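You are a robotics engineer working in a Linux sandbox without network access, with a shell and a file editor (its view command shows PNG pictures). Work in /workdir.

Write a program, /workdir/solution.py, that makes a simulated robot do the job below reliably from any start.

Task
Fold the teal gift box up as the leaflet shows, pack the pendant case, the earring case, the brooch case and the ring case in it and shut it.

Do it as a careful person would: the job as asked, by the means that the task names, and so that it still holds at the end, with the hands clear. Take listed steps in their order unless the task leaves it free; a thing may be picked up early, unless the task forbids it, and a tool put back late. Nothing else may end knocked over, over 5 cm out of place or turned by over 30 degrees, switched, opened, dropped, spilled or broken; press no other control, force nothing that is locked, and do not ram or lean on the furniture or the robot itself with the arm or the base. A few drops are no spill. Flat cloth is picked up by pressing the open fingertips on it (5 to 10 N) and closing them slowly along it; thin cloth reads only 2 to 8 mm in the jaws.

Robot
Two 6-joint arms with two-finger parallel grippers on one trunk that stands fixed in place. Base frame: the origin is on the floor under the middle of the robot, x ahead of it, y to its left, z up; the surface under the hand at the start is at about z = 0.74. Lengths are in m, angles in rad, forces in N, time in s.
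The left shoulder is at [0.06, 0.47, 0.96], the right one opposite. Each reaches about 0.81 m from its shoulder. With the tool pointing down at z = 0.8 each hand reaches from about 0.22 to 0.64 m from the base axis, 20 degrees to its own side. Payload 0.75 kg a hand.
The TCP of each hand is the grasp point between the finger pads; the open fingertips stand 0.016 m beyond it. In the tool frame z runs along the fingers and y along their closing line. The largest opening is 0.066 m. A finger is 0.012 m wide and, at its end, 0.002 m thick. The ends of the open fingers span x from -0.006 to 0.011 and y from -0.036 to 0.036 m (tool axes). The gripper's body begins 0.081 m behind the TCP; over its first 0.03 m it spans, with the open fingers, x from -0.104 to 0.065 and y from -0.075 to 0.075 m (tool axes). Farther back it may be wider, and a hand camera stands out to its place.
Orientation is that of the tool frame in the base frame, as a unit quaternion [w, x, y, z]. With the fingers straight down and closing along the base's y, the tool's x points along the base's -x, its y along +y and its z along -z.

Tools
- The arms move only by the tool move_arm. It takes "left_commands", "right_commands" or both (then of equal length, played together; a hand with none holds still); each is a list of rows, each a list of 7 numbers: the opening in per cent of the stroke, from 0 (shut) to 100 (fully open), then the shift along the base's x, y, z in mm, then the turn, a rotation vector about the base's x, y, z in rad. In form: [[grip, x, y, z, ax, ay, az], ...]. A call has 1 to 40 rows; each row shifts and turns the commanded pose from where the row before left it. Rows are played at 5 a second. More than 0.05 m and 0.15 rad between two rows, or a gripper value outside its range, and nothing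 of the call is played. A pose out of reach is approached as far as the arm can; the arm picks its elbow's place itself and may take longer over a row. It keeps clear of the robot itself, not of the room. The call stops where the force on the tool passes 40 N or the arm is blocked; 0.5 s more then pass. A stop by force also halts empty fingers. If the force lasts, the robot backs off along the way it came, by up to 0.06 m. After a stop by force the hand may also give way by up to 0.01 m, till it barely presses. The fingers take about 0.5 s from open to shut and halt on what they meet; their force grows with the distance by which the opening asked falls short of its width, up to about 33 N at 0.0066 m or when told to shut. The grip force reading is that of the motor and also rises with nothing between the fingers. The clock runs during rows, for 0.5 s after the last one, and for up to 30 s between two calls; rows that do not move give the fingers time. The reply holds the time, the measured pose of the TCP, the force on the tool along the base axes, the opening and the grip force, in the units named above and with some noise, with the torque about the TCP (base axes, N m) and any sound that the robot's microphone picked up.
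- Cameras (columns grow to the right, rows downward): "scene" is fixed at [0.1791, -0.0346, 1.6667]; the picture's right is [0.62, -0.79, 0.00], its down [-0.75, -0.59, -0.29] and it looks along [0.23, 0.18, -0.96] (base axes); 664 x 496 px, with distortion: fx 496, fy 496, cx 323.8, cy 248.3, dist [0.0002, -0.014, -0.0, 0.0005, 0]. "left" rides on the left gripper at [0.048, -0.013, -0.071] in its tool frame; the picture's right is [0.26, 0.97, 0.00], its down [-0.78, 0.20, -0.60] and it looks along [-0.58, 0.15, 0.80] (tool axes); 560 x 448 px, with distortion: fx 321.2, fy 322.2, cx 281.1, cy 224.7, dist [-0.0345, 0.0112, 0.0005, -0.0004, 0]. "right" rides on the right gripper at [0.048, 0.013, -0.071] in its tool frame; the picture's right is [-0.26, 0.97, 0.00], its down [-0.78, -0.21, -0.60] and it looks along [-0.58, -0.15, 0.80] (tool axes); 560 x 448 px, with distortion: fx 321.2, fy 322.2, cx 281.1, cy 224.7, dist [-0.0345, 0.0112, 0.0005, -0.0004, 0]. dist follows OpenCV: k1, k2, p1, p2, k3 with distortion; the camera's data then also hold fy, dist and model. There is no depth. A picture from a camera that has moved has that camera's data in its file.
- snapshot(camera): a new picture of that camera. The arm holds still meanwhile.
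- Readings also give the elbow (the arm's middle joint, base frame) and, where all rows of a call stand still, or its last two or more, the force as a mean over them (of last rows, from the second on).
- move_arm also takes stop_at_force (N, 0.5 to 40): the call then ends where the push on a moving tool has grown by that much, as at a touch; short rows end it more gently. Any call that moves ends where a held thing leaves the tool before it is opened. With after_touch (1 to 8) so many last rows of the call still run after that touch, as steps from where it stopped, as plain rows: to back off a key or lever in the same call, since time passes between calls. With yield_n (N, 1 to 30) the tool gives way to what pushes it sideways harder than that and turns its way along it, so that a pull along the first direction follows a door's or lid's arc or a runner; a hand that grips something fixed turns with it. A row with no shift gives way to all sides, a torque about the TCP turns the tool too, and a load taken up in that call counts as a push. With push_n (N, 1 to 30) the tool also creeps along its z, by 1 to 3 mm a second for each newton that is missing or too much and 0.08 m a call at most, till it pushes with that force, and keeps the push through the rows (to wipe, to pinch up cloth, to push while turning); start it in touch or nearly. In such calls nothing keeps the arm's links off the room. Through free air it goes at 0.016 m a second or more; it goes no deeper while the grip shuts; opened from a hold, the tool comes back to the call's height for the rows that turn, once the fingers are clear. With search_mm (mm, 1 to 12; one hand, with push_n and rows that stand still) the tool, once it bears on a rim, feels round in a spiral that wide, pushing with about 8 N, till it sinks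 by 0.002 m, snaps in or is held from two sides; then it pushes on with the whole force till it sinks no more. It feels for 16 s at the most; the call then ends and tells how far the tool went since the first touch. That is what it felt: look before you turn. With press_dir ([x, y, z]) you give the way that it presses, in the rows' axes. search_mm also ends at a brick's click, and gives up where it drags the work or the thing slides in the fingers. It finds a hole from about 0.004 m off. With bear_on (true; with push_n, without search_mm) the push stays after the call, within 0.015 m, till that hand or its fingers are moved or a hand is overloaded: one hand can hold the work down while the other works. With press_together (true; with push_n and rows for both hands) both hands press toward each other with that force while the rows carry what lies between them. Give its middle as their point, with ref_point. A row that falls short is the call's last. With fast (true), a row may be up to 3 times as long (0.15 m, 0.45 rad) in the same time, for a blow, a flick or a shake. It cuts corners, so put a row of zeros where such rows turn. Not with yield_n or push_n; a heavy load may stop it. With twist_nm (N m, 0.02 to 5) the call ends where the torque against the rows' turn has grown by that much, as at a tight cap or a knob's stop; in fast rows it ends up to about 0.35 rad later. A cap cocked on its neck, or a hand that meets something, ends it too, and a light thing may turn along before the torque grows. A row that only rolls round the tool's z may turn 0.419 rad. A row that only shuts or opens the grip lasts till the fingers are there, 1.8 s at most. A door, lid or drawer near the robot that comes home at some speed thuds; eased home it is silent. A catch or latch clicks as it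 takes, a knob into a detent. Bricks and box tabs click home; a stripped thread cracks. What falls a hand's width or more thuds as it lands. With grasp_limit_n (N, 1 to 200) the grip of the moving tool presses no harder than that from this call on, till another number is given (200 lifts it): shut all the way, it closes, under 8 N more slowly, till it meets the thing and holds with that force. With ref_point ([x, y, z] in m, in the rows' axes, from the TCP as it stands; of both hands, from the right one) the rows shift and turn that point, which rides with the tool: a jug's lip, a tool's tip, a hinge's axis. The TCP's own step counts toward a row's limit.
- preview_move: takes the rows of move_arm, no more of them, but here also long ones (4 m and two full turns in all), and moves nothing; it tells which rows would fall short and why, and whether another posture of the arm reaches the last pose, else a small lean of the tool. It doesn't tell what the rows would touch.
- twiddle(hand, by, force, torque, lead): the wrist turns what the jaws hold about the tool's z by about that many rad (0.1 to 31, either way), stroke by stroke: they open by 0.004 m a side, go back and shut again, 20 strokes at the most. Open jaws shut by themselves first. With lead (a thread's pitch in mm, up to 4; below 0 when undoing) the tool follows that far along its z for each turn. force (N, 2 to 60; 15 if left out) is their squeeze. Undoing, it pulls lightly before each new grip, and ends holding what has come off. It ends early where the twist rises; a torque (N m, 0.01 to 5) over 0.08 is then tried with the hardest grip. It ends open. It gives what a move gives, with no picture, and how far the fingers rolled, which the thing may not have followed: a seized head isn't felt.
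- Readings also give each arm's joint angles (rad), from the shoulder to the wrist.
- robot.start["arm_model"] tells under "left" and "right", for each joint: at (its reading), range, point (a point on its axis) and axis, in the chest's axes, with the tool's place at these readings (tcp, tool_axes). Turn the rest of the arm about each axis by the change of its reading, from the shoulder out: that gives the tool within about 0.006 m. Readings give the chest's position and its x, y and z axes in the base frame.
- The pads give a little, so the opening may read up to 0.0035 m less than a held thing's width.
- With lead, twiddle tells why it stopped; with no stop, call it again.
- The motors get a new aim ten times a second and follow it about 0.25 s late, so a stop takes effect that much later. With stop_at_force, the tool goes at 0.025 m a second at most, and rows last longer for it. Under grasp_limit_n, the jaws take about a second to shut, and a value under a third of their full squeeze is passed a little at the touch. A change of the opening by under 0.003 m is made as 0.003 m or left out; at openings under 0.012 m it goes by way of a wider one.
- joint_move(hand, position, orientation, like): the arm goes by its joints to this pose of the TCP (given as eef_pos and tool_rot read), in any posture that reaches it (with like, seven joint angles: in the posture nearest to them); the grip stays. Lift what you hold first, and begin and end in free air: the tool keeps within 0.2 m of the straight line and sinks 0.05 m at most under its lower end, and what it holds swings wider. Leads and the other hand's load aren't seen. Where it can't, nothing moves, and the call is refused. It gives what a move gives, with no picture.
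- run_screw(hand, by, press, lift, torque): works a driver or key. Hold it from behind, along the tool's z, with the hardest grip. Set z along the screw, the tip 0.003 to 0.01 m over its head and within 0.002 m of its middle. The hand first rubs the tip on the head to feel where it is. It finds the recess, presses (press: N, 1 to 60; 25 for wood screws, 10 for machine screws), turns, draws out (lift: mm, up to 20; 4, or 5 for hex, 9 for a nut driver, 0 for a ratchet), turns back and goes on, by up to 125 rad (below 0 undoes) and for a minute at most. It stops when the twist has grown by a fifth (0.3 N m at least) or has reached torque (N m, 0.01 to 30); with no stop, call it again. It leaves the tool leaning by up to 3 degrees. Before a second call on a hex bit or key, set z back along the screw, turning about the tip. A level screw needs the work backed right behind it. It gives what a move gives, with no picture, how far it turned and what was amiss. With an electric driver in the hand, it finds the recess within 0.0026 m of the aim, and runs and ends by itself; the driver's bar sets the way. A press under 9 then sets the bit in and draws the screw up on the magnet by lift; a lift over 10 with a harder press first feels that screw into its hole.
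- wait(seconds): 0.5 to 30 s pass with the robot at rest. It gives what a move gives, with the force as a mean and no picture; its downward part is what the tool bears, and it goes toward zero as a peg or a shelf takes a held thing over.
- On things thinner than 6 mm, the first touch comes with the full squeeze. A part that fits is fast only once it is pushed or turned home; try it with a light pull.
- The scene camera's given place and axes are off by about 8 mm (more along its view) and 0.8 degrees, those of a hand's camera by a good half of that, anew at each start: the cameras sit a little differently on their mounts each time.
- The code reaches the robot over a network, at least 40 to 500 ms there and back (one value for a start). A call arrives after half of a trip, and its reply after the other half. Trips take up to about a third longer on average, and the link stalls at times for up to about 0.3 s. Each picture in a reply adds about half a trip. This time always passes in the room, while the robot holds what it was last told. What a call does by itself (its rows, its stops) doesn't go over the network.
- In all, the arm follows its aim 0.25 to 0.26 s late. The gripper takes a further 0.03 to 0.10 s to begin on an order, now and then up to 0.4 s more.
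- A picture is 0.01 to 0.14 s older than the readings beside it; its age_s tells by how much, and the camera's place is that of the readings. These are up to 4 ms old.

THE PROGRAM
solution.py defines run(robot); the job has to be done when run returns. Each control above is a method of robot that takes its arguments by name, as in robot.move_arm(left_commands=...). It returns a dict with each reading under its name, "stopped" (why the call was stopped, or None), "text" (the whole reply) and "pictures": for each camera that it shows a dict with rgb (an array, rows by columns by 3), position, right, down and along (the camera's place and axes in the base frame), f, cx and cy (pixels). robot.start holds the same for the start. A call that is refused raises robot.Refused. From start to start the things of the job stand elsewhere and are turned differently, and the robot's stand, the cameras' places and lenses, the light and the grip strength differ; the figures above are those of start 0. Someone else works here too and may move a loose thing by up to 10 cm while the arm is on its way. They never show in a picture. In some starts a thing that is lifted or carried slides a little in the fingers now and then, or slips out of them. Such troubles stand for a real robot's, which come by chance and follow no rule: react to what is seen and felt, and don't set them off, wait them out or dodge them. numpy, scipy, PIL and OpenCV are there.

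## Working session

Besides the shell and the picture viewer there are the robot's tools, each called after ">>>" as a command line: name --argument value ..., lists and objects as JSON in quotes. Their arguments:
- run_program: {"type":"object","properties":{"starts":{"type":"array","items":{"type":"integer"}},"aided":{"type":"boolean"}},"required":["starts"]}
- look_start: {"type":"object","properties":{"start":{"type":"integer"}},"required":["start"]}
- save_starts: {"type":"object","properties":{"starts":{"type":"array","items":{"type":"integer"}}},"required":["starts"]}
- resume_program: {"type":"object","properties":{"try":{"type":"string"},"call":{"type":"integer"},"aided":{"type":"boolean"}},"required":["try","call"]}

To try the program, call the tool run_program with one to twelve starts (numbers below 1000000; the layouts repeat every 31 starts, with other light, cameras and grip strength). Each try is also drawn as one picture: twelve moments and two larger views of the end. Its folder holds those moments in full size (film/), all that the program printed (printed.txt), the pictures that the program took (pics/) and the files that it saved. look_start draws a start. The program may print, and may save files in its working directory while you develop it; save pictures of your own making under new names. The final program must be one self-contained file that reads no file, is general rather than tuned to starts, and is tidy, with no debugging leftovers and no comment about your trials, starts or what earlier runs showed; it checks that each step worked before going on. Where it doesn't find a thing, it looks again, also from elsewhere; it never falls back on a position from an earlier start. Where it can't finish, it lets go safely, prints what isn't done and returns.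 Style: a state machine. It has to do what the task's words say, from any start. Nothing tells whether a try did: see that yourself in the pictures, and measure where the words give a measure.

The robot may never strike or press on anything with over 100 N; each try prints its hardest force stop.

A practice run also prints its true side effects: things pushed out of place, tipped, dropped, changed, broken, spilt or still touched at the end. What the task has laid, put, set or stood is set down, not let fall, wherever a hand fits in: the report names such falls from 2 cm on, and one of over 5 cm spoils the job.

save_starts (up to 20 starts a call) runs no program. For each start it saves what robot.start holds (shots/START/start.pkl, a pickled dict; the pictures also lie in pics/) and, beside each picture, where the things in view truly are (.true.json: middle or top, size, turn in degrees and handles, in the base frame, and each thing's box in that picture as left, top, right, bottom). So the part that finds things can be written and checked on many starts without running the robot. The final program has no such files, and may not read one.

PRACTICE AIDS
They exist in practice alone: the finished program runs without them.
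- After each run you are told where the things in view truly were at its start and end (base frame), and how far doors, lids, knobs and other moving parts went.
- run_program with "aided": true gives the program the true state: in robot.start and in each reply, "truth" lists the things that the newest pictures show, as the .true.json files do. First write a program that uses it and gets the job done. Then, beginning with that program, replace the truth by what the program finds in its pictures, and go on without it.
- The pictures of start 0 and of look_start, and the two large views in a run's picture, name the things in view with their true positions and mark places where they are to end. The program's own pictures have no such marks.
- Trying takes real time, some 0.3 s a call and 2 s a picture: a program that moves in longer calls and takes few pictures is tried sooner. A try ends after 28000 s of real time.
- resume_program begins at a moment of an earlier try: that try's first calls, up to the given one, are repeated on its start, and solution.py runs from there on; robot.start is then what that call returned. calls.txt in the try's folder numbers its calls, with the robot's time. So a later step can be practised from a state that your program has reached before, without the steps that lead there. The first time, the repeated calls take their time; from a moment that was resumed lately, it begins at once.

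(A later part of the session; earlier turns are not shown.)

```bash
cd /workdir; cat src/d_plan.py
```

```text
# ---------------------------------------------------------------- room for the hands and the box

class Hull:
    """A convex piece of the hand as half-spaces, with points along its edges."""

    def __init__(self, corners):
        hull = ConvexHull(corners)
        planes = np.unique(hull.equations.round(6), axis=0)
        self.normals, self.offsets = planes[:, :3], -planes[:, 3]
        on = abs(corners @ self.normals.T - self.offsets) < 1e-5
        self.points = np.concatenate([
            np.linspace(corners[i], corners[j], int(np.linalg.norm(corners[i] - corners[j]) / (2 * MM)) + 2)
            for i, j in combinations(hull.vertices, 2) if (on[i] & on[j]).sum() >= 2])

    def distance(self, points):
        return (points @ self.normals.T - self.offsets).max(axis=-1)


FINGERS = {s: Hull(finger_hull(s, 0.0)) for s in (1, -1)}
PALM_HULLS = [Hull(part) for part in PALM]
# The hand as balls (x, y, z, radius); those of the fingers move apart with them.
PALM_BALLS = np.array([(0, y, -92, 40) for y in (-50, 0, 50)] + [(0, 0, z, 42) for z in (-140, -190)]
                      + [(-78, 0, -107, 40), (46, 0, -82, 32)]) * MM
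FINGER_BALLS = np.array([(4, 2, 6, 11), (2, 7, -14, 18), (0, 14, -45, 27)]) * MM
BODY_X, BODY_Z = 0.182, 0.836              # the robot's own platform reaches this far and this high
BODY_MARGINS = np.repeat([6, 38, 6, 12], [16, 4, 12, 16]) * MM     # for each corner of a hand; its motor needs more
SIDES = ("left", "right")
OTHER = {"left": "right", "right": "left"}


def finger_points(finger, opening):
    return FINGERS[finger].points + finger * opening / 2 * EY


def hand_balls(pose, opening):
    balls = np.concatenate([PALM_BALLS] + [(FINGER_BALLS + (0, opening / 2, 0, 0)) * (1, s, 1, 1) for s in (1, -1)])
    return np.c_[carry(pose, balls[:, :3]), balls[:, 3]]


def balls_apart(a, b):
    """The least gap between two sets of balls; b may be a stack of such sets."""
    gaps = cdist(a[:, :3], b.reshape(-1, 4)[:, :3]) - a[:, 3:] - b.reshape(-1, 4)[:, 3]
    return gaps.min(axis=0).reshape(b.shape[:-1]).min(axis=-1)


def hand_corners(pose, opening):
    return carry(pose, np.concatenate(PALM + [finger_hull(s, opening)[:8] for s in (1, -1)]))


def from_body(corners):
    """How much room a hand with these corners (or each of many) has to spare from the robot's platform."""
    distances = np.linalg.norm(np.maximum(corners[..., ::2] - (BODY_X, BODY_Z), 0), axis=-1)
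    return (distances - np.resize(BODY_MARGINS, corners.shape[-2])).min(axis=-1)


def card_points(angles, panels=PANELS):
    """Points all over these panels, in the box frame."""
    frames = panel_frames(np.eye(4), angles)
    return np.concatenate([np.empty((0, 3))] + [carry(frames[s.panel], s.cloud) for s in SOLIDS if s.panel in panels])


def clearance(pose, opening, for_palm, for_fingers):
    """The least gap from a hand's palm to one set of points on the card and from its fingers to another."""
    palm, fingers = (carry(inverse(pose), points) for points in (for_palm, for_fingers))
    palm, fingers = palm[palm[:, 2] < -0.05], fingers[(abs(fingers) < 0.08).all(axis=1)]
    gaps = [hull.distance(palm) for hull in PALM_HULLS]
    gaps += [hull.distance(fingers - s * opening / 2 * EY) for s, hull in FINGERS.items()]
    return np.concatenate(gaps).min(initial=0.02) - CARD / 2


class Room:
    """Which of the table is bare, and how high the things on the rest of it may be."""

    CELL, CORNER, SHAPE = 5 * MM, np.array([0.0, -0.7]), (190, 300)
    TALL, BESIDE, LOW = 0.13, 0.05, 0.022
    NEAR_EDGE, FAR = 0.27, 0.6

    def __init__(self):
        self.cells = np.c_[np.indices(self.SHAPE).reshape(2, -1).T * self.CELL + self.CORNER,
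                           np.full(np.prod(self.SHAPE), TABLE_Z)]
        self.bare = np.zeros(len(self.cells), bool)
        self.cases = {}                        # where each case was last seen outside the box
        self.measure()

    def see(self, belief, picture):
        """Any picture can show that the table is bare; only the one from above, that something stands on it."""
        pose = belief.camera(picture)
        pixels, depth = picture.pixels(pose, self.cells)
        seen = (depth > 0.05) & picture.inside(pixels) & ~picture.at(belief.hidden(picture, pose, 6), pixels)
        seen &= ~picture.at(picture.is_teal, pixels)
        colour = np.log(picture.at(picture.rgb, pixels) + 4)
        tint = colour[:, ::2] - colour[:, 1:2]
        card = carry(belief.box(), card_points(belief.angles()))
        near_card = cKDTree(card).query(self.cells, distance_upper_bound=0.05)[0]
        wood = seen & (near_card > 0.015) & (near_card < 0.05) & (tint[:, 0] - tint[:, 1] > 0.3)
        if wood.sum() > 50:
            table = np.linalg.norm(tint - np.median(tint[wood], axis=0), axis=1) < 0.2
            self.bare |= seen & table
            if picture.camera == "scene":
                self.bare &= ~seen | table | (colour.max(axis=1) < np.median(colour[wood, 0]) - 0.6)
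        self.bare |= near_card < 9 * MM
        self.measure()

    def measure(self):
        taken = ~self.bare & (self.cells[:, 0] > self.NEAR_EDGE)
        taken = cv2.morphologyEx(taken.reshape(self.SHAPE).astype(np.uint8), cv2.MORPH_OPEN, np.ones((4, 4), np.uint8))
        heights = np.where(self.cells[:, 0] > self.FAR, self.TALL, self.BESIDE)
        for place in self.cases.values():
            heights[np.linalg.norm(self.cells[:, :2] - place[:2], axis=1) < 0.11] = self.LOW
        self.heights = cv2.dilate(taken * heights.reshape(self.SHAPE), np.ones((5, 5), np.uint8))
        outside, inside = (cv2.distanceTransform(mask, cv2.DIST_L2, 5) for mask in (1 - taken, taken))
        self.distances = (outside - inside) * self.CELL

    def at(self, grid, points):
        index = np.round((points[..., :2] - self.CORNER) / self.CELL).astype(int)
        return grid[np.clip(index[..., 0], 0, self.SHAPE[0] - 1), np.clip(index[..., 1], 0, self.SHAPE[1] - 1)]

    def hand_fits(self, corners):
        """Whether a hand with these corners (or each of many) is clear of the things around and of the robot."""
        height = self.at(self.heights, corners)
        return ((corners[..., 2] > TABLE_Z + height + 0.01) | (height == 0)).all(axis=-1) & (from_body(corners) > 0)


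# ---------------------------------------------------------------- choosing a stroke, an arm and a place
# Strokes are given in the box frame, so that they follow the box when it is seen to have moved.

class Stroke:
    """One way to do a step: make(angles) gives its keys for the creases as they are."""

    def __init__(self, make, angles, cost=0.0, sides=SIDES):
        self.make, self.cost, self.sides = make, cost, sides
        keys = make(angles)
        self.keys = [keys[i] for i in np.unique(np.linspace(0, len(keys) - 1, 7).round().astype(int))]
        self.poses = np.array([key.pose for key in self.keys])
        self.wrists = self.poses[:, :3, 3] - Chain.HAND * self.poses[:, :3, 2]
        self.corners = np.concatenate([hand_corners(key.pose, key.opening) for key in self.keys])
        self.balls = np.array([hand_balls(key.pose, key.opening) for key in self.keys])

    def is_clear(self, touched):
        """Whether the hand keeps off the table and the card; the fingers may touch the named panels."""
        rest = [name for name in PANELS if name not in touched]
        return all(hand_corners(key.pose, 0.0)[:8 * len(PALM), 2].min() > 0.015
                   and clearance(key.pose, key.opening, card_points(key.angles), card_points(key.angles, rest)) > 2 * MM
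                   for key in self.keys)

    def ease(self, rig, side, boxes, tried=()):
        """How well an arm can play the stroke with the box in each of these frames; -inf where it cannot.

        It counts against a posture if it is like one that was tried before.
        """
        chain = rig.hands[side].chain
        q = chain.joints(boxes[:, None] @ self.poses) - rig.belief[side][:6]
        room = chain.room(q).min(axis=1)
        able = (side in self.sides) & (room > 0.08) & (abs(np.diff(q, axis=1)).max(axis=(1, 2), initial=0) < 1.5)
        alike = sum(abs(q[:, -1] - posture).max(axis=1) < 0.3 for hand, posture in tried if hand == side)
        ease = np.where(able, np.minimum(room, 0.4) - self.cost - 0.08 * alike, -np.inf)
        corners = spread_over(boxes[able], self.corners)
        ease[able] -= np.where(rig.room.hand_fits(corners), 15 * np.maximum(0.016 - from_body(corners), 0), np.inf)
        return ease


def pressing(spot, lean, heading, spin, angles):
    """The key at which the shut fingers stand on a spot of the box frame."""
    rot = turn(heading * EZ) @ turn(lean * EY) @ turn(spin * EZ) @ DOWN
    tip = np.r_[finger_hull(1, 0)[:4], finger_hull(-1, 0)[:4]]
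    low = tip[tip @ rot[2] < (tip @ rot[2]).min() + 0.3 * MM].mean(axis=0)
    return [Key(frame(rot, spot - rot @ low), 0.0, angles=angles)]


def lifted(pose, distance):
    """A pose on the way off a hold, which leads up and then back along the fingers."""
    rise = min(distance, 0.018)
    return shifted(pose, rise * EZ - (distance - rise) * pose[:3, 2])


def laid_over(pose, edge):
    """The pose, shifted so that the shut fingers lie across an edge along x, their tips reaching beyond it."""
    pose = shifted(pose, (edge[1] + 6 * MM - carry(pose, finger_hull(1, 0)[:4] * (1, 0, 1))[:, 1].min()) * EY)
    points = carry(pose, np.r_[finger_points(1, 0), finger_points(-1, 0)])
    over = points[abs(points[:, 1] - edge[1]) < MM]
    return shifted(pose, (edge - over[over[:, 2].argmin()]) * (1, 0, 1))


def leaning(wall, spot, lean, heading, spin, angles):
    """The key at which the shut fingers, from outside, lie across a wall's top at a spot of its inner edge."""
    about = frame(np.c_[-PANELS[wall].axis, np.cross(PANELS[wall].axis, EZ), EZ])
    spot = carry(inverse(about), spot)
    return [key._replace(pose=about @ laid_over(key.pose, spot)) for key in pressing(spot, lean, heading, spin, angles)]


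TILTS = [(0, 0), *product((22, 43), range(0, 360, 30))]
RIM = np.array([0, -58.4, 44])             # the inner edge of the latched front wall's top, in mm
RIM_TILTS = list(product((45, 55), range(-150, -29, 15)))


def holds_on(spots, stages, wall=None):
    """Ways to press on one of these spots (in mm), flat or on a wall, that keep clear of the card in these stages."""
    spots = np.array(list(spots)) * MM
    make, tilts = (partial(leaning, wall), RIM_TILTS) if wall else (pressing, TILTS)
    points = np.concatenate([card_points(angles) for angles in stages])
    points = points[points[:, 2] > spots[0, 2] + 3 * MM]
    holds = [Stroke(partial(make, spot, lean * DEG, heading * DEG, spin * DEG), stages[0], lean / 300)
             for spot, (lean, heading), spin in product(spots, tilts, (0, 90, 180, 270))]
    return [hold for hold in holds if hold.corners[:8 * len(PALM), 2].min() > 0.015
            and clearance(hold.poses[0], 0.0, points, points) > 4 * MM]


# A task is one step of the job: the strokes that could do it, the procedure that plays one, and up to two lists of
# holds for the other hand: of the first it needs one all through the stroke, of the second one at its end.
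SPANS = slice(None), slice(-1, None)
Task = namedtuple("Task", "name creases strokes holds perform")
Plan = namedtuple("Plan", "score task side stroke holds index", defaults=(None,) * 5)


def standing_walls(angles):
    walls = [name for name in ("left side", "right side") if 60 * DEG < angles[name] < 110 * DEG]
    return walls + ["front"] if is_latched(angles) else walls


def is_latched(angles):
    return angles["front"] > 78 * DEG and angles["top"] + angles["inner"] > 140 * DEG


def footprint(angles):
    """Points round the box as it is seen from above, in the box frame."""
    cell, half = 3 * MM, 100
    mask = np.zeros((2 * half,) * 2, np.uint8)
    mask[tuple(np.round(card_points(angles)[:, 1::-1] / cell).astype(int).T + half)] = 1
    mask = cv2.morphologyEx(mask, cv2.MORPH_CLOSE, np.ones((7, 7), np.uint8))
    rim = max(cv2.findContours(mask, cv2.RETR_EXTERNAL, cv2.CHAIN_APPROX_NONE)[0], key=len)[::4, 0]
    return np.c_[(rim - half) * cell, np.zeros(len(rim))]


class Places:
    """The places to which the box can be slid without touching anything, and the way to each."""

    STEP = np.array([0.015, 0.015, 10 * DEG])

    def __init__(self, rig, margin):
        now, may_turn = rig.belief["place"], standing_walls(rig.belief.angles())
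        counts = [np.arange(np.ceil((low - at) / step), (high - at) / step)
                  for low, high, at, step in zip((0.27, -0.05), (0.56, 0.42), now, self.STEP)]
        counts = [np.union1d(steps, [0]) for steps in counts] + [np.arange(-19, 20) if may_turn else [0]]
        cells = np.stack(np.meshgrid(*counts, indexing="ij"), axis=-1)
        self.places, here = now + cells * self.STEP, (cells == 0).all(axis=-1)
        rim = spread_over(placed(self.places.reshape(-1, 3)), footprint(rig.belief.angles()))
        space = np.minimum(rig.room.at(rig.room.distances, rim), rim[..., 0] - BODY_X - 6 * MM)
        space = space.min(axis=1).reshape(here.shape)
        self.steps = np.where(here, 0.0, np.inf)
        for step in range(1, here.size):
            free = space >= min(margin, space[here][0] + 3 * MM * (step - 2))
            reached = binary_dilation(np.isfinite(self.steps), np.ones((3, 3, 3))) & free & np.isinf(self.steps)
            if not reached.any():
                break
            self.steps[reached] = step
        self.cells = np.argwhere(np.isfinite(self.steps))
        self.boxes = placed(self.places[tuple(self.cells.T)])
        self.costs = 0.03 * self.steps[tuple(self.cells.T)]

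    def way(self, index):
        cell, home, way = self.cells[index], np.argwhere(self.steps == 0)[0], []
        while self.steps[tuple(cell)] > 0:
            way.insert(0, self.places[tuple(cell)])
            nearer = self.cells[(abs(self.cells - cell).max(axis=1) == 1)
                                & (self.steps[tuple(self.cells.T)] < self.steps[tuple(cell)])]
            aim = cell + (home - cell) / self.steps[tuple(cell)]
            cell = min(nearer, key=lambda near: np.linalg.norm(near - aim))
        return way


def arms_cross(left, right):
    """Whether with the wrists at these points one hand would stand in the way of the other's forearm."""
    crossed = left[..., 1] < right[..., 1] - 0.06
    for side, own, other in (("left", left, right), ("right", right, left)):
        way, apart = unit((Chain(side).shoulder - own)[..., :2]), (other - own)[..., :2]
        along = (apart * way).sum(axis=-1)
        crossed |= (along > 0) & ((apart ** 2).sum(axis=-1) - along ** 2 < 0.085 ** 2)
    return crossed


def crowding(stroke, span, others):
    """The cost of each of some other hands being close to a part of a stroke; infinite where they would touch."""
    apart = balls_apart(np.concatenate(stroke.balls[span]), others)
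    return np.where(apart > -0.005, 40 * np.maximum(0.008 - apart, 0), np.inf)


def best_plan(rig, task, boxes, costs=0.0):
    """The best arm, stroke and holds for a task, with the box in one of these frames."""
    best, tried = Plan(-np.inf), rig.tried[task.name]
    if not (task.strokes and all(task.holds)):
        return best
    balls = [np.array([np.concatenate(hold.balls) for hold in holds]) for holds in task.holds]
    for late in range(1, len(balls)):          # the hand has to come down to this hold beside the other
        above = [hand_balls(shifted(lifted(hold.poses[0], 0.04), 0.02 * EZ), 0) for hold in task.holds[late]]
        balls[late] = np.concatenate([balls[late], above], axis=1)
    wrists = [np.array([hold.wrists[-1:] for hold in holds]) for holds in task.holds]
    crowded = [[crowding(stroke, span, group) for group, span in zip(balls, SPANS)] for stroke in task.strokes]
    for side in SIDES:
        ease = np.array([stroke.ease(rig, side, boxes, tried) for stroke in task.strokes]) - costs
        places = np.argsort(-ease.max(axis=0))[:1500]
        places = places[np.isfinite(ease.max(axis=0)[places])]
        holding = [np.array([hold.ease(rig, OTHER[side], boxes[places], tried) for hold in holds]) for holds in task.holds]
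        for stroke, own, rows in zip(task.strokes, ease[:, places], crowded):
            tables = [table - row[:, None] for row, table in zip(rows, holding)]
            hope = 0.6 * own + 0.4 * np.min([table.max(axis=0) for table in tables] or [own], axis=0)
            for j in np.argsort(-hope)[:200]:
                if hope[j] <= best.score:
                    break
                box, columns = boxes[places[j]], []
                for table, theirs, span in zip(tables, wrists, SPANS):
                    pair = {side: carry(box, stroke.wrists[span]), OTHER[side]: carry(box, theirs)}
                    columns.append(np.where(arms_cross(**pair).any(axis=1), -np.inf, table[:, j]))
                score = 0.6 * own[j] + 0.4 * min([column.max() for column in columns] or [own[j]])
                if score > best.score:
                    best = Plan(score, task, side, stroke,
                                [holds[column.argmax()] for holds, column in zip(task.holds, columns)], places[j])
    return best


def plan_any(rig, makers, content):
    """A plan for one of some tasks, and the way along which to slide the box first if no plan reaches this score."""
    tasks, best = [], Plan(-np.inf)
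    for make in makers:
        tasks.append(make())
        best = max(best, best_plan(rig, tasks[-1], rig.belief.box()[None]), key=lambda plan: plan.score)
        if best.score > content:
            return best, []
    for margin, enough in ((0.012, 0.0), (0.002, -np.inf), (-0.012, -np.inf)):
        places = Places(rig, margin)
        moved = max((best_plan(rig, task, places.boxes, places.costs) for task in tasks), key=lambda plan: plan.score)
        plan, way = (moved, places.way(moved.index)) if moved.score > best.score + 0.06 else (best, [])
        if plan.score > enough:
            return plan, way
    raise Trouble(f"no hand finds a way to {tasks[0].name}")
```

```bash
cd /workdir; cat src/f_acts.py src/h_job.py
```

```text
# ---------------------------------------------------------------- looking

SIGHT = {"left": unit([-0.72, 0.15, 0.68]), "right": unit([-0.72, -0.15, 0.68])}    # clear of the fingers, tool axes
LENS = np.array([0.048, 0.0, -0.071])
SURE = 0.05                                # the lead from which a crease's angle counts as seen


def view_poses(rig, side, target, distances, leans=(0, 25, 45)):
    """(pose, joints) from which this hand's camera sees a point, with room all round the hand."""
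    chain, found = rig.hands[side].chain, []
    card = carry(rig.belief.box(), card_points(rig.belief.angles()))
    home = np.arctan2(*(chain.shoulder - target)[1::-1])
    for distance, lean, veer, spin in product(distances, leans, (0, -60, 60), range(0, 360, 60)):
        if lean or not veer:
            rot = (turn((home + veer * DEG) * EZ) @ turn(lean * DEG * EY) @ turn(spin * DEG * EZ) @ turn(40 * DEG * EY)
                   @ DOWN)
            pose = frame(rot, target - rot @ (LENS + distance * SIGHT[side]))
            q = chain.joints(pose)
            corners = hand_corners(pose, STROKE)
            if (chain.room(q) > 0.2 and corners[:, 2].min() > TABLE_Z + 0.06 and rig.room.hand_fits(corners - 0.02 * EX)
                    and clearance(pose, STROKE, card, card) > 0.015):
                found.append((pose, q))
    return found


def park(rig, *sides):
    rig.play({side: rig.route(side, parking(side)) for side in sides if gap(rig.aim(side), parking(side))[0] > 0.01})


def make_way(rig, side, *poses):
    """Park the other hand if it is near any of these poses or the way there."""
    other, path = OTHER[side], [rig.aim(side), *poses]
    spots = [between(a, b, share) for a, b in zip(path, path[1:]) for share in (0.33, 0.67, 1)]
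    swept = np.concatenate([hand_balls(shifted(spot, z * EZ), STROKE) for spot in spots for z in (0, 0.08)])
    if balls_apart(swept, hand_balls(rig.aim(other), STROKE)) < 0.08:
        park(rig, other)


def look_from(rig, side, poses):
    """Bring a hand to the first of these poses that it can get to. Returns its picture, or None."""
    for pose in poses:
        with suppress(NoWay):
            make_way(rig, side, pose)
            rig.travel(side, pose, STROKE, margin=0.03)
            return rig.picture(side)
    return None


def views_of(rig, target, sides=SIDES, leans=(0, 25, 45)):
    """Pictures of a point, each from another place: by the hands' cameras, and at last from above."""
    lenses = []
    for side in (*sides, *sides):
        views = [(pose, q) for pose, q in view_poses(rig, side, target, (0.2, 0.26), leans)
                 if all(np.linalg.norm(carry(pose, LENS) - lens) > 0.09 for lens in lenses)]
        views.sort(key=lambda view: np.linalg.norm((view[1] - rig.hands[side].q) * (2, 2, 2, 1, 1, 0.6)))
        picture = look_from(rig, side, [pose for pose, _ in views[:4]])
        if picture:
            lenses.append(carry(rig.aim(side), LENS))
            yield picture
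    park(rig, *SIDES)
    yield rig.picture("scene")


def fit_creases(belief, picture, creases, sure):
    """Fit the box with some creases read afresh. Returns which of them showed, or None if the picture disagrees."""
    for _ in range(2):
        start, readings = belief.state(), {}
        if creases:
            belief.fit_box(picture, borne_by(creases))
            readings = belief.scan(picture, creases)
        shown = [name for name, (_, lead, _) in readings.items() if lead > sure]
        anew = {name: angle for name, (angle, _, news) in readings.items() if name in shown or news > SURE}
        scanned = belief.box()
        belief.restore(start)
        for name, angle in with_top(anew).items():
            belief.guess(name, angle, (10 if name not in shown else 6 if name in ROLL[1:] else 3) * DEG)
        if not belief.fit_box(picture):
            break
        if not anew or gap(scanned, belief.box())[0] < 3 * MM:
            counts = {name: belief.agreement(picture, borne_by([name])) for name in creases}
            if any(counts[name][0] < 0.45 * counts[name][1] for name in anew):
                break
            return [name for name, (good, count) in counts.items() if name in shown
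                    or (good >= max(15, 0.8 * count) and belief.spread(name)[0] < 2 * DEG and name not in ROLL)]
        place = belief["place"]
        belief.restore(start)
        belief.guess("place", place, [3 * MM, 3 * MM, 0.02])
    return None


def take_in(belief, picture, creases=(), searches=((0.025, 15 * DEG), (0.125, 45 * DEG)), sure=SURE):
    """Bring the box's estimate up to date. Returns which of some creases showed, or None if the box did not."""
    before = belief.state()
    for reach in (None, *searches):
        if reach:
            belief.search([picture], reach)
        shown = fit_creases(belief, picture, creases, sure)
        if shown is not None:
            return shown
        belief.restore(before)
    return None


def examine(rig, creases, side="left"):
    """Look at the box until it is found and the first of these creases shows; each further view settles it more."""
    belief, found = rig.belief, False
    target = carry(belief.box(), card_points(belief.angles(), creases[:1] or ["floor"]).mean(axis=0))
    for count, picture in enumerate(views_of(rig, target, (side, OTHER[side]), (25, 45)), 1):
        shown = take_in(belief, picture, creases, sure=SURE / count)
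        found |= shown is not None
        if shown is not None and set(creases[:1]) <= set(shown):
            break
    if not found:
        raise Trouble("the box is not to be seen")


def confirm(rig, side):
    """Before touching the box: see from close by that it lies where it was."""
    belief, before = rig.belief, rig.belief.box()
    belief.disturb(1.5 * MM)
    if take_in(belief, rig.picture(side), searches=()) is None and take_in(belief, rig.picture("scene")) is None:
        raise Trouble("the box is not to be seen")
    distance, angle = gap(before, belief.box())
    if distance > 0.015 or angle > 6 * DEG:
        raise Trouble("the box has moved")


def survey(rig, side, count):
    """Pictures of the blank from postures as unlike as can be, which show the arm's own errors."""
    middle, views = rig.belief.box()[:3, 3], []
    toward = unit((rig.hands[side].chain.shoulder - middle) * (1, 1, 0))
    for aside in (0, 0.05, 0.1):
        if len(views) < 4 * count:
            views += view_poses(rig, side, middle + aside * toward, (0.22, 0.30))
    taken, chosen = [rig.hands[side].q], []
    for _ in range(min(count, len(views))):
        pose, q = max(views, key=lambda view: min(np.linalg.norm((view[1] - q) * (2, 2, 2, 1, 1.5, 0.6)) for q in taken))
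        taken.append(q)
        chosen.append((pose, q))
    while chosen:
        pose, _ = chosen.pop(int(np.argmin([abs(q - rig.hands[side].q).max() for _, q in chosen])))
        yield from filter(None, [look_from(rig, side, [pose])])


def overlook(rig):
    """With the hands out of the way, see the box and what stands around it from above. Returns the picture."""
    park(rig, *SIDES)
    picture = rig.picture("scene")
    if take_in(rig.belief, picture) is not None:
        rig.room.see(rig.belief, picture)
    return picture


# ---------------------------------------------------------------- touching the box

def on_box(rig, keys):
    box = rig.belief.box()
    return [Key(box @ key.pose, key.opening, box[:3, :3] @ key.push) for key in keys]


def shut_on(keys):
    return [key._replace(opening=0.0) for key in keys]


def pushing(keys, push):
    return [key._replace(push=push) for key in keys]


def follow(rig, side, keys, speed=0.05, **options):
    """Play keys that are given in the box frame."""
    stopped = rig.move(side, *on_box(rig, keys), speed=speed, **options)
    if stopped:
        raise Trouble(f"the {side} hand was stopped: {stopped}")


def follow_held(rig, side, keys, speed):
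    """Play keys while the other hand, which bears on the box, pushes against them."""
    track, holder = rig.track(side, on_box(rig, keys), speed), rig.hands[OTHER[side]]
    stopped = rig.play({side: track,
                        holder.side: [(holder.goal, 0.0, (-0.6, -0.6, 0) * push + holder.push * EZ) for *_, push in track]})
    if stopped:
        raise Trouble(f"the {side} hand was stopped: {stopped}")


def reach_for(rig, side, stroke):
    """Bring a hand to the start of a stroke and look from there. Returns the keys for the box as it is seen."""
    rig.travel(side, rig.belief.box() @ stroke.keys[0].pose, stroke.keys[0].opening)
    confirm(rig, side)
    return stroke.make(rig.belief.angles())


def press(rig, side, hold, force, look=True):
    """Bear down on the box: with the shut fingers, or, where the hold has them open, by a wall that they pinch."""
    key = hold.keys[0]

    def over(height):
        return rig.within_reach(side, lifted(rig.belief.box() @ key.pose, height))

    if look:
        make_way(rig, side, over(0))
        rig.travel(side, over(0.04), STROKE)
        confirm(rig, side)
    rig.travel(side, over(0.04), key.opening)
    rig.move(side, over(0.018 if key.opening else 0.007))
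    if key.opening or key.pose[2, 3] > 0.04:   # the top of a wall is narrow
        rig.settle(side)
    rig.holder, rig.hold = side, key
    if key.opening:
        follow(rig, side, [key], 0.04)
        if rig.grip(side, 0.0, grasp_limit_n=18) < 0.3 * MM:
            raise Trouble("the fingers missed the wall")
    follow(rig, side, shut_on([key, key._replace(push=-force * EZ)]), 0.03)
    rig.bear(side, force)
    rig.belief.disturb(2 * MM)


def unpress(rig, side):
    if rig.holder and rig.hold.opening:
        rig.move(side, rig.aim(side))
        rig.grip(side, rig.hold.opening, grasp_limit_n=200)
    rig.holder = None
    rig.move(side, rig.aim(side), *(rig.within_reach(side, lifted(rig.aim(side), h)) for h in (0.018, 0.05)))
    rig.belief.disturb(2 * MM)


def haul(rig, way):
    """Slide the box through these places: by a standing wall if it has one, else under the pressing fingers."""
    belief = rig.belief
    while way:
        angles, boxes = belief.angles(), placed([belief["place"], *way])
        walls = standing_walls(angles)
        grips = [grip for wall in walls
                 for grip in choices(partial(wall_keys, wall), angles, [wall, *ROLL], u=millimetres(0, -30, 30),
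                                     pitch=degrees(0, -25, 25, -45, 45), flip=FLIPS)]
        options = []
        for grip, side in product(grips or holds_on(product([0], (0, -45, 45), [3]), [angles]), SIDES):
            ease, chain = grip.ease(rig, side, boxes), rig.hands[side].chain
            steady = np.r_[True, abs(np.diff(chain.joints(boxes @ grip.poses[-1]), axis=0)).max(axis=1) < 1]
            span = np.cumprod(np.isfinite(ease) & steady).sum()
            options.append((span, ease[:span].min(initial=1), side, grip))
        span, _, side, grip = max(options, key=lambda option: option[:2])
        if span < 2:
            raise Trouble("no hand can slide the box")
        make_way(rig, side, *(boxes[:span] @ grip.poses[-1]))
        if grips:
            keys = reach_for(rig, side, grip)
            follow(rig, side, keys)
            if rig.grip(side, 0.0, grasp_limit_n=15) < 0.5 * MM:
                raise Trouble("the fingers missed the wall")
            rig.move(side, *[shifted(box @ keys[-1].pose, MM * EZ) for box in boxes[1:span]], speed=0.06)
            rig.grip(side, FORK, grasp_limit_n=200)
            rig.back_off(side, 0.04)
        else:
            press(rig, side, grip, 6.0)
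            rig.move(side, *[Key(box @ grip.poses[0], 0.0, -6 * EZ) for box in boxes[1:span]], speed=0.05)
            unpress(rig, side)
        belief.guess("place", way[span - 2], [5 * MM, 5 * MM, 0.05])
        examine(rig, [], side)
        distance, angle = gap(belief.box(), boxes[span - 1])
        way = way[span - 1:] if distance < 0.025 and angle < 12 * DEG else []


# ---------------------------------------------------------------- the job

class Job:
    """The state machine. Each state is a method that returns the next one."""

    TRIES, SETBACKS = 5, 14                    # how often one step is tried, and how many troubles are borne in all

    def __init__(self, robot):
        self.rig = Rig(robot)
        self.plan, self.hauls, self.tries, self.troubles = None, 0, Counter(), []
        self.calibrated, self.tips_seen = False, set()

    def run(self):
        state = self.find
        while state:
            try:
                state = state()
            except (Trouble, self.rig.robot.Refused) as trouble:
                self.troubles.append(str(trouble))
                if state == self.give_up:
                    break
                state = self.recover if len(self.troubles) < self.SETBACKS else self.give_up
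        self.report()

    def find(self):
        """Find the flat blank, and learn from looking at it how the arms and the cameras truly stand."""
        rig, belief = self.rig, self.rig.belief
        pictures = [rig.picture(camera, None if self.troubles else rig.robot.start) for camera in (*SIDES, "scene")]
        for side, picture in zip(SIDES, pictures):
            self.see_tips(picture)
            rig.anchor(side)
        belief.guess("place", find_blank(belief, pictures), [0.02, 0.02, 0.06])
        if not any([belief.fit_box(picture) for picture in pictures]):
            raise Trouble("the blank is not to be seen")
        rig.room.see(belief, pictures[2])
        spot_cases(rig, pictures[2], CASES)
        pictures = []
        for side in SIDES[::-1]:
            for picture in survey(rig, side, 5):
                self.see_tips(picture)
                if take_in(belief, picture) is not None:
                    pictures.append(picture)
        if len(self.tips_seen) < 2 or len(pictures) < 6:
            raise Trouble("the blank and the fingers do not show well enough")
        for picture in pictures:
            rig.room.see(belief, picture)
        spot_cases(rig, overlook(rig), CASES)
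        self.calibrated = True
        return self.choose

    def see_tips(self, picture):
        if picture.camera not in self.tips_seen and self.rig.belief.fit_tips(picture):
            self.tips_seen.add(picture.camera)

    def open_steps(self):
        """The makers of the tasks that may come next."""
        rig, angles = self.rig, self.rig.belief.angles()
        steps = folding_steps(angles)
        loose = [name for name in CASES if name not in rig.belief.packed]
        if steps:
            return steps
        if is_down(angles):
            return [] if rig.lid_pressed else [partial(seating, angles)]
        if loose:
            locate(rig, loose[0])
            return self.open_steps() if loose[0] in rig.belief.packed else [partial(packing, rig, loose[0])]
        return [partial(shutting, angles)]

    def choose(self):
        """Pick the next step and the way to do it; slide the box first if the arms cannot do it where it lies."""
        steps = self.open_steps()
        if not steps:
            return self.finish
        content = 0.05 if self.hauls == 0 else -1.0
        self.plan, way = plan_any(self.rig, steps, content)
        if way:
            overlook(self.rig)
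            self.plan, way = plan_any(self.rig, steps, content)
        if not way:
            return self.perform
        self.hauls += 1
        if self.hauls > self.TRIES:
            raise Trouble("the box cannot be brought into reach")
        haul(self.rig, way)
        return self.choose

    def perform(self):
        rig, plan, task, self.hauls = self.rig, self.plan, self.plan.task, 0
        self.tries[task.name] += 1
        if self.tries[task.name] > self.TRIES:
            self.troubles.append(f"it did not work to {task.name}")
            return self.give_up
        for side, stroke in [(plan.side, plan.stroke)] + [(OTHER[plan.side], hold) for hold in plan.holds]:
            rig.tried[task.name].append((side, rig.solve(side, rig.belief.box() @ stroke.poses[-1])))
        task.perform(rig, plan)
        return self.check

    def check(self):
        """See what the step has done to the creases; the next choice goes by that."""
        if self.plan.task.creases:
            self.rig.belief.disturb(2 * MM, 3 * DEG)
            self.examine()
        return self.choose

    def examine(self):
        belief, plan = self.rig.belief, self.plan
        examine(self.rig, [name for name in plan.task.creases if name not in belief.locked], plan.side)
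        if is_latched(belief.angles()):
            belief.lock_front()

    def let_go(self):
        """Open the fingers and draw them off, the box being held down meanwhile if it was."""
        rig, holder = self.rig, self.rig.holder
        for side in SIDES:
            rig.anchor(side)
        if holder:
            rig.move(holder, Key(rig.aim(holder), 0.0, -HOLD * EZ))
        for side in sorted(SIDES, key=lambda side: side == holder):
            try:
                if side == holder:
                    unpress(rig, side)
                elif gap(rig.aim(side), parking(side))[0] > 0.02:
                    rig.grip(side, min(rig.hands[side].width + 0.026, STROKE), grasp_limit_n=200)
                    rig.back_off(side, 0.06)
            except NoWay:
                rig.rise(side)
        park(rig, *SIDES)
        for side in SIDES:
            rig.anchor(side)

    def recover(self):
        """Get the hands clear and see afresh how things stand."""
        self.let_go()
        if not self.calibrated:
            return self.find
        self.rig.belief.disturb(8 * MM, 7 * DEG)
        overlook(self.rig)
        if self.plan:
            self.examine()
        return self.choose

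    def finish(self):
        park(self.rig, *SIDES)

    def give_up(self):
        self.let_go()

    def report(self):
        angles = self.rig.belief.angles()
        undone = ["folding the box"] * bool(folding_steps(angles))
        undone += [f"packing the {name}" for name in CASES if name not in self.rig.belief.packed]
        undone += ["shutting the lid"] * (not (is_down(angles) and self.rig.lid_pressed))
        reason = "".join(f" ({trouble})" for trouble in self.troubles[-1:])
        print(f"Not done: {', '.join(undone)}{reason}." if undone else "The box is folded, packed and shut.")


def run(robot):
    Job(robot).run()
```

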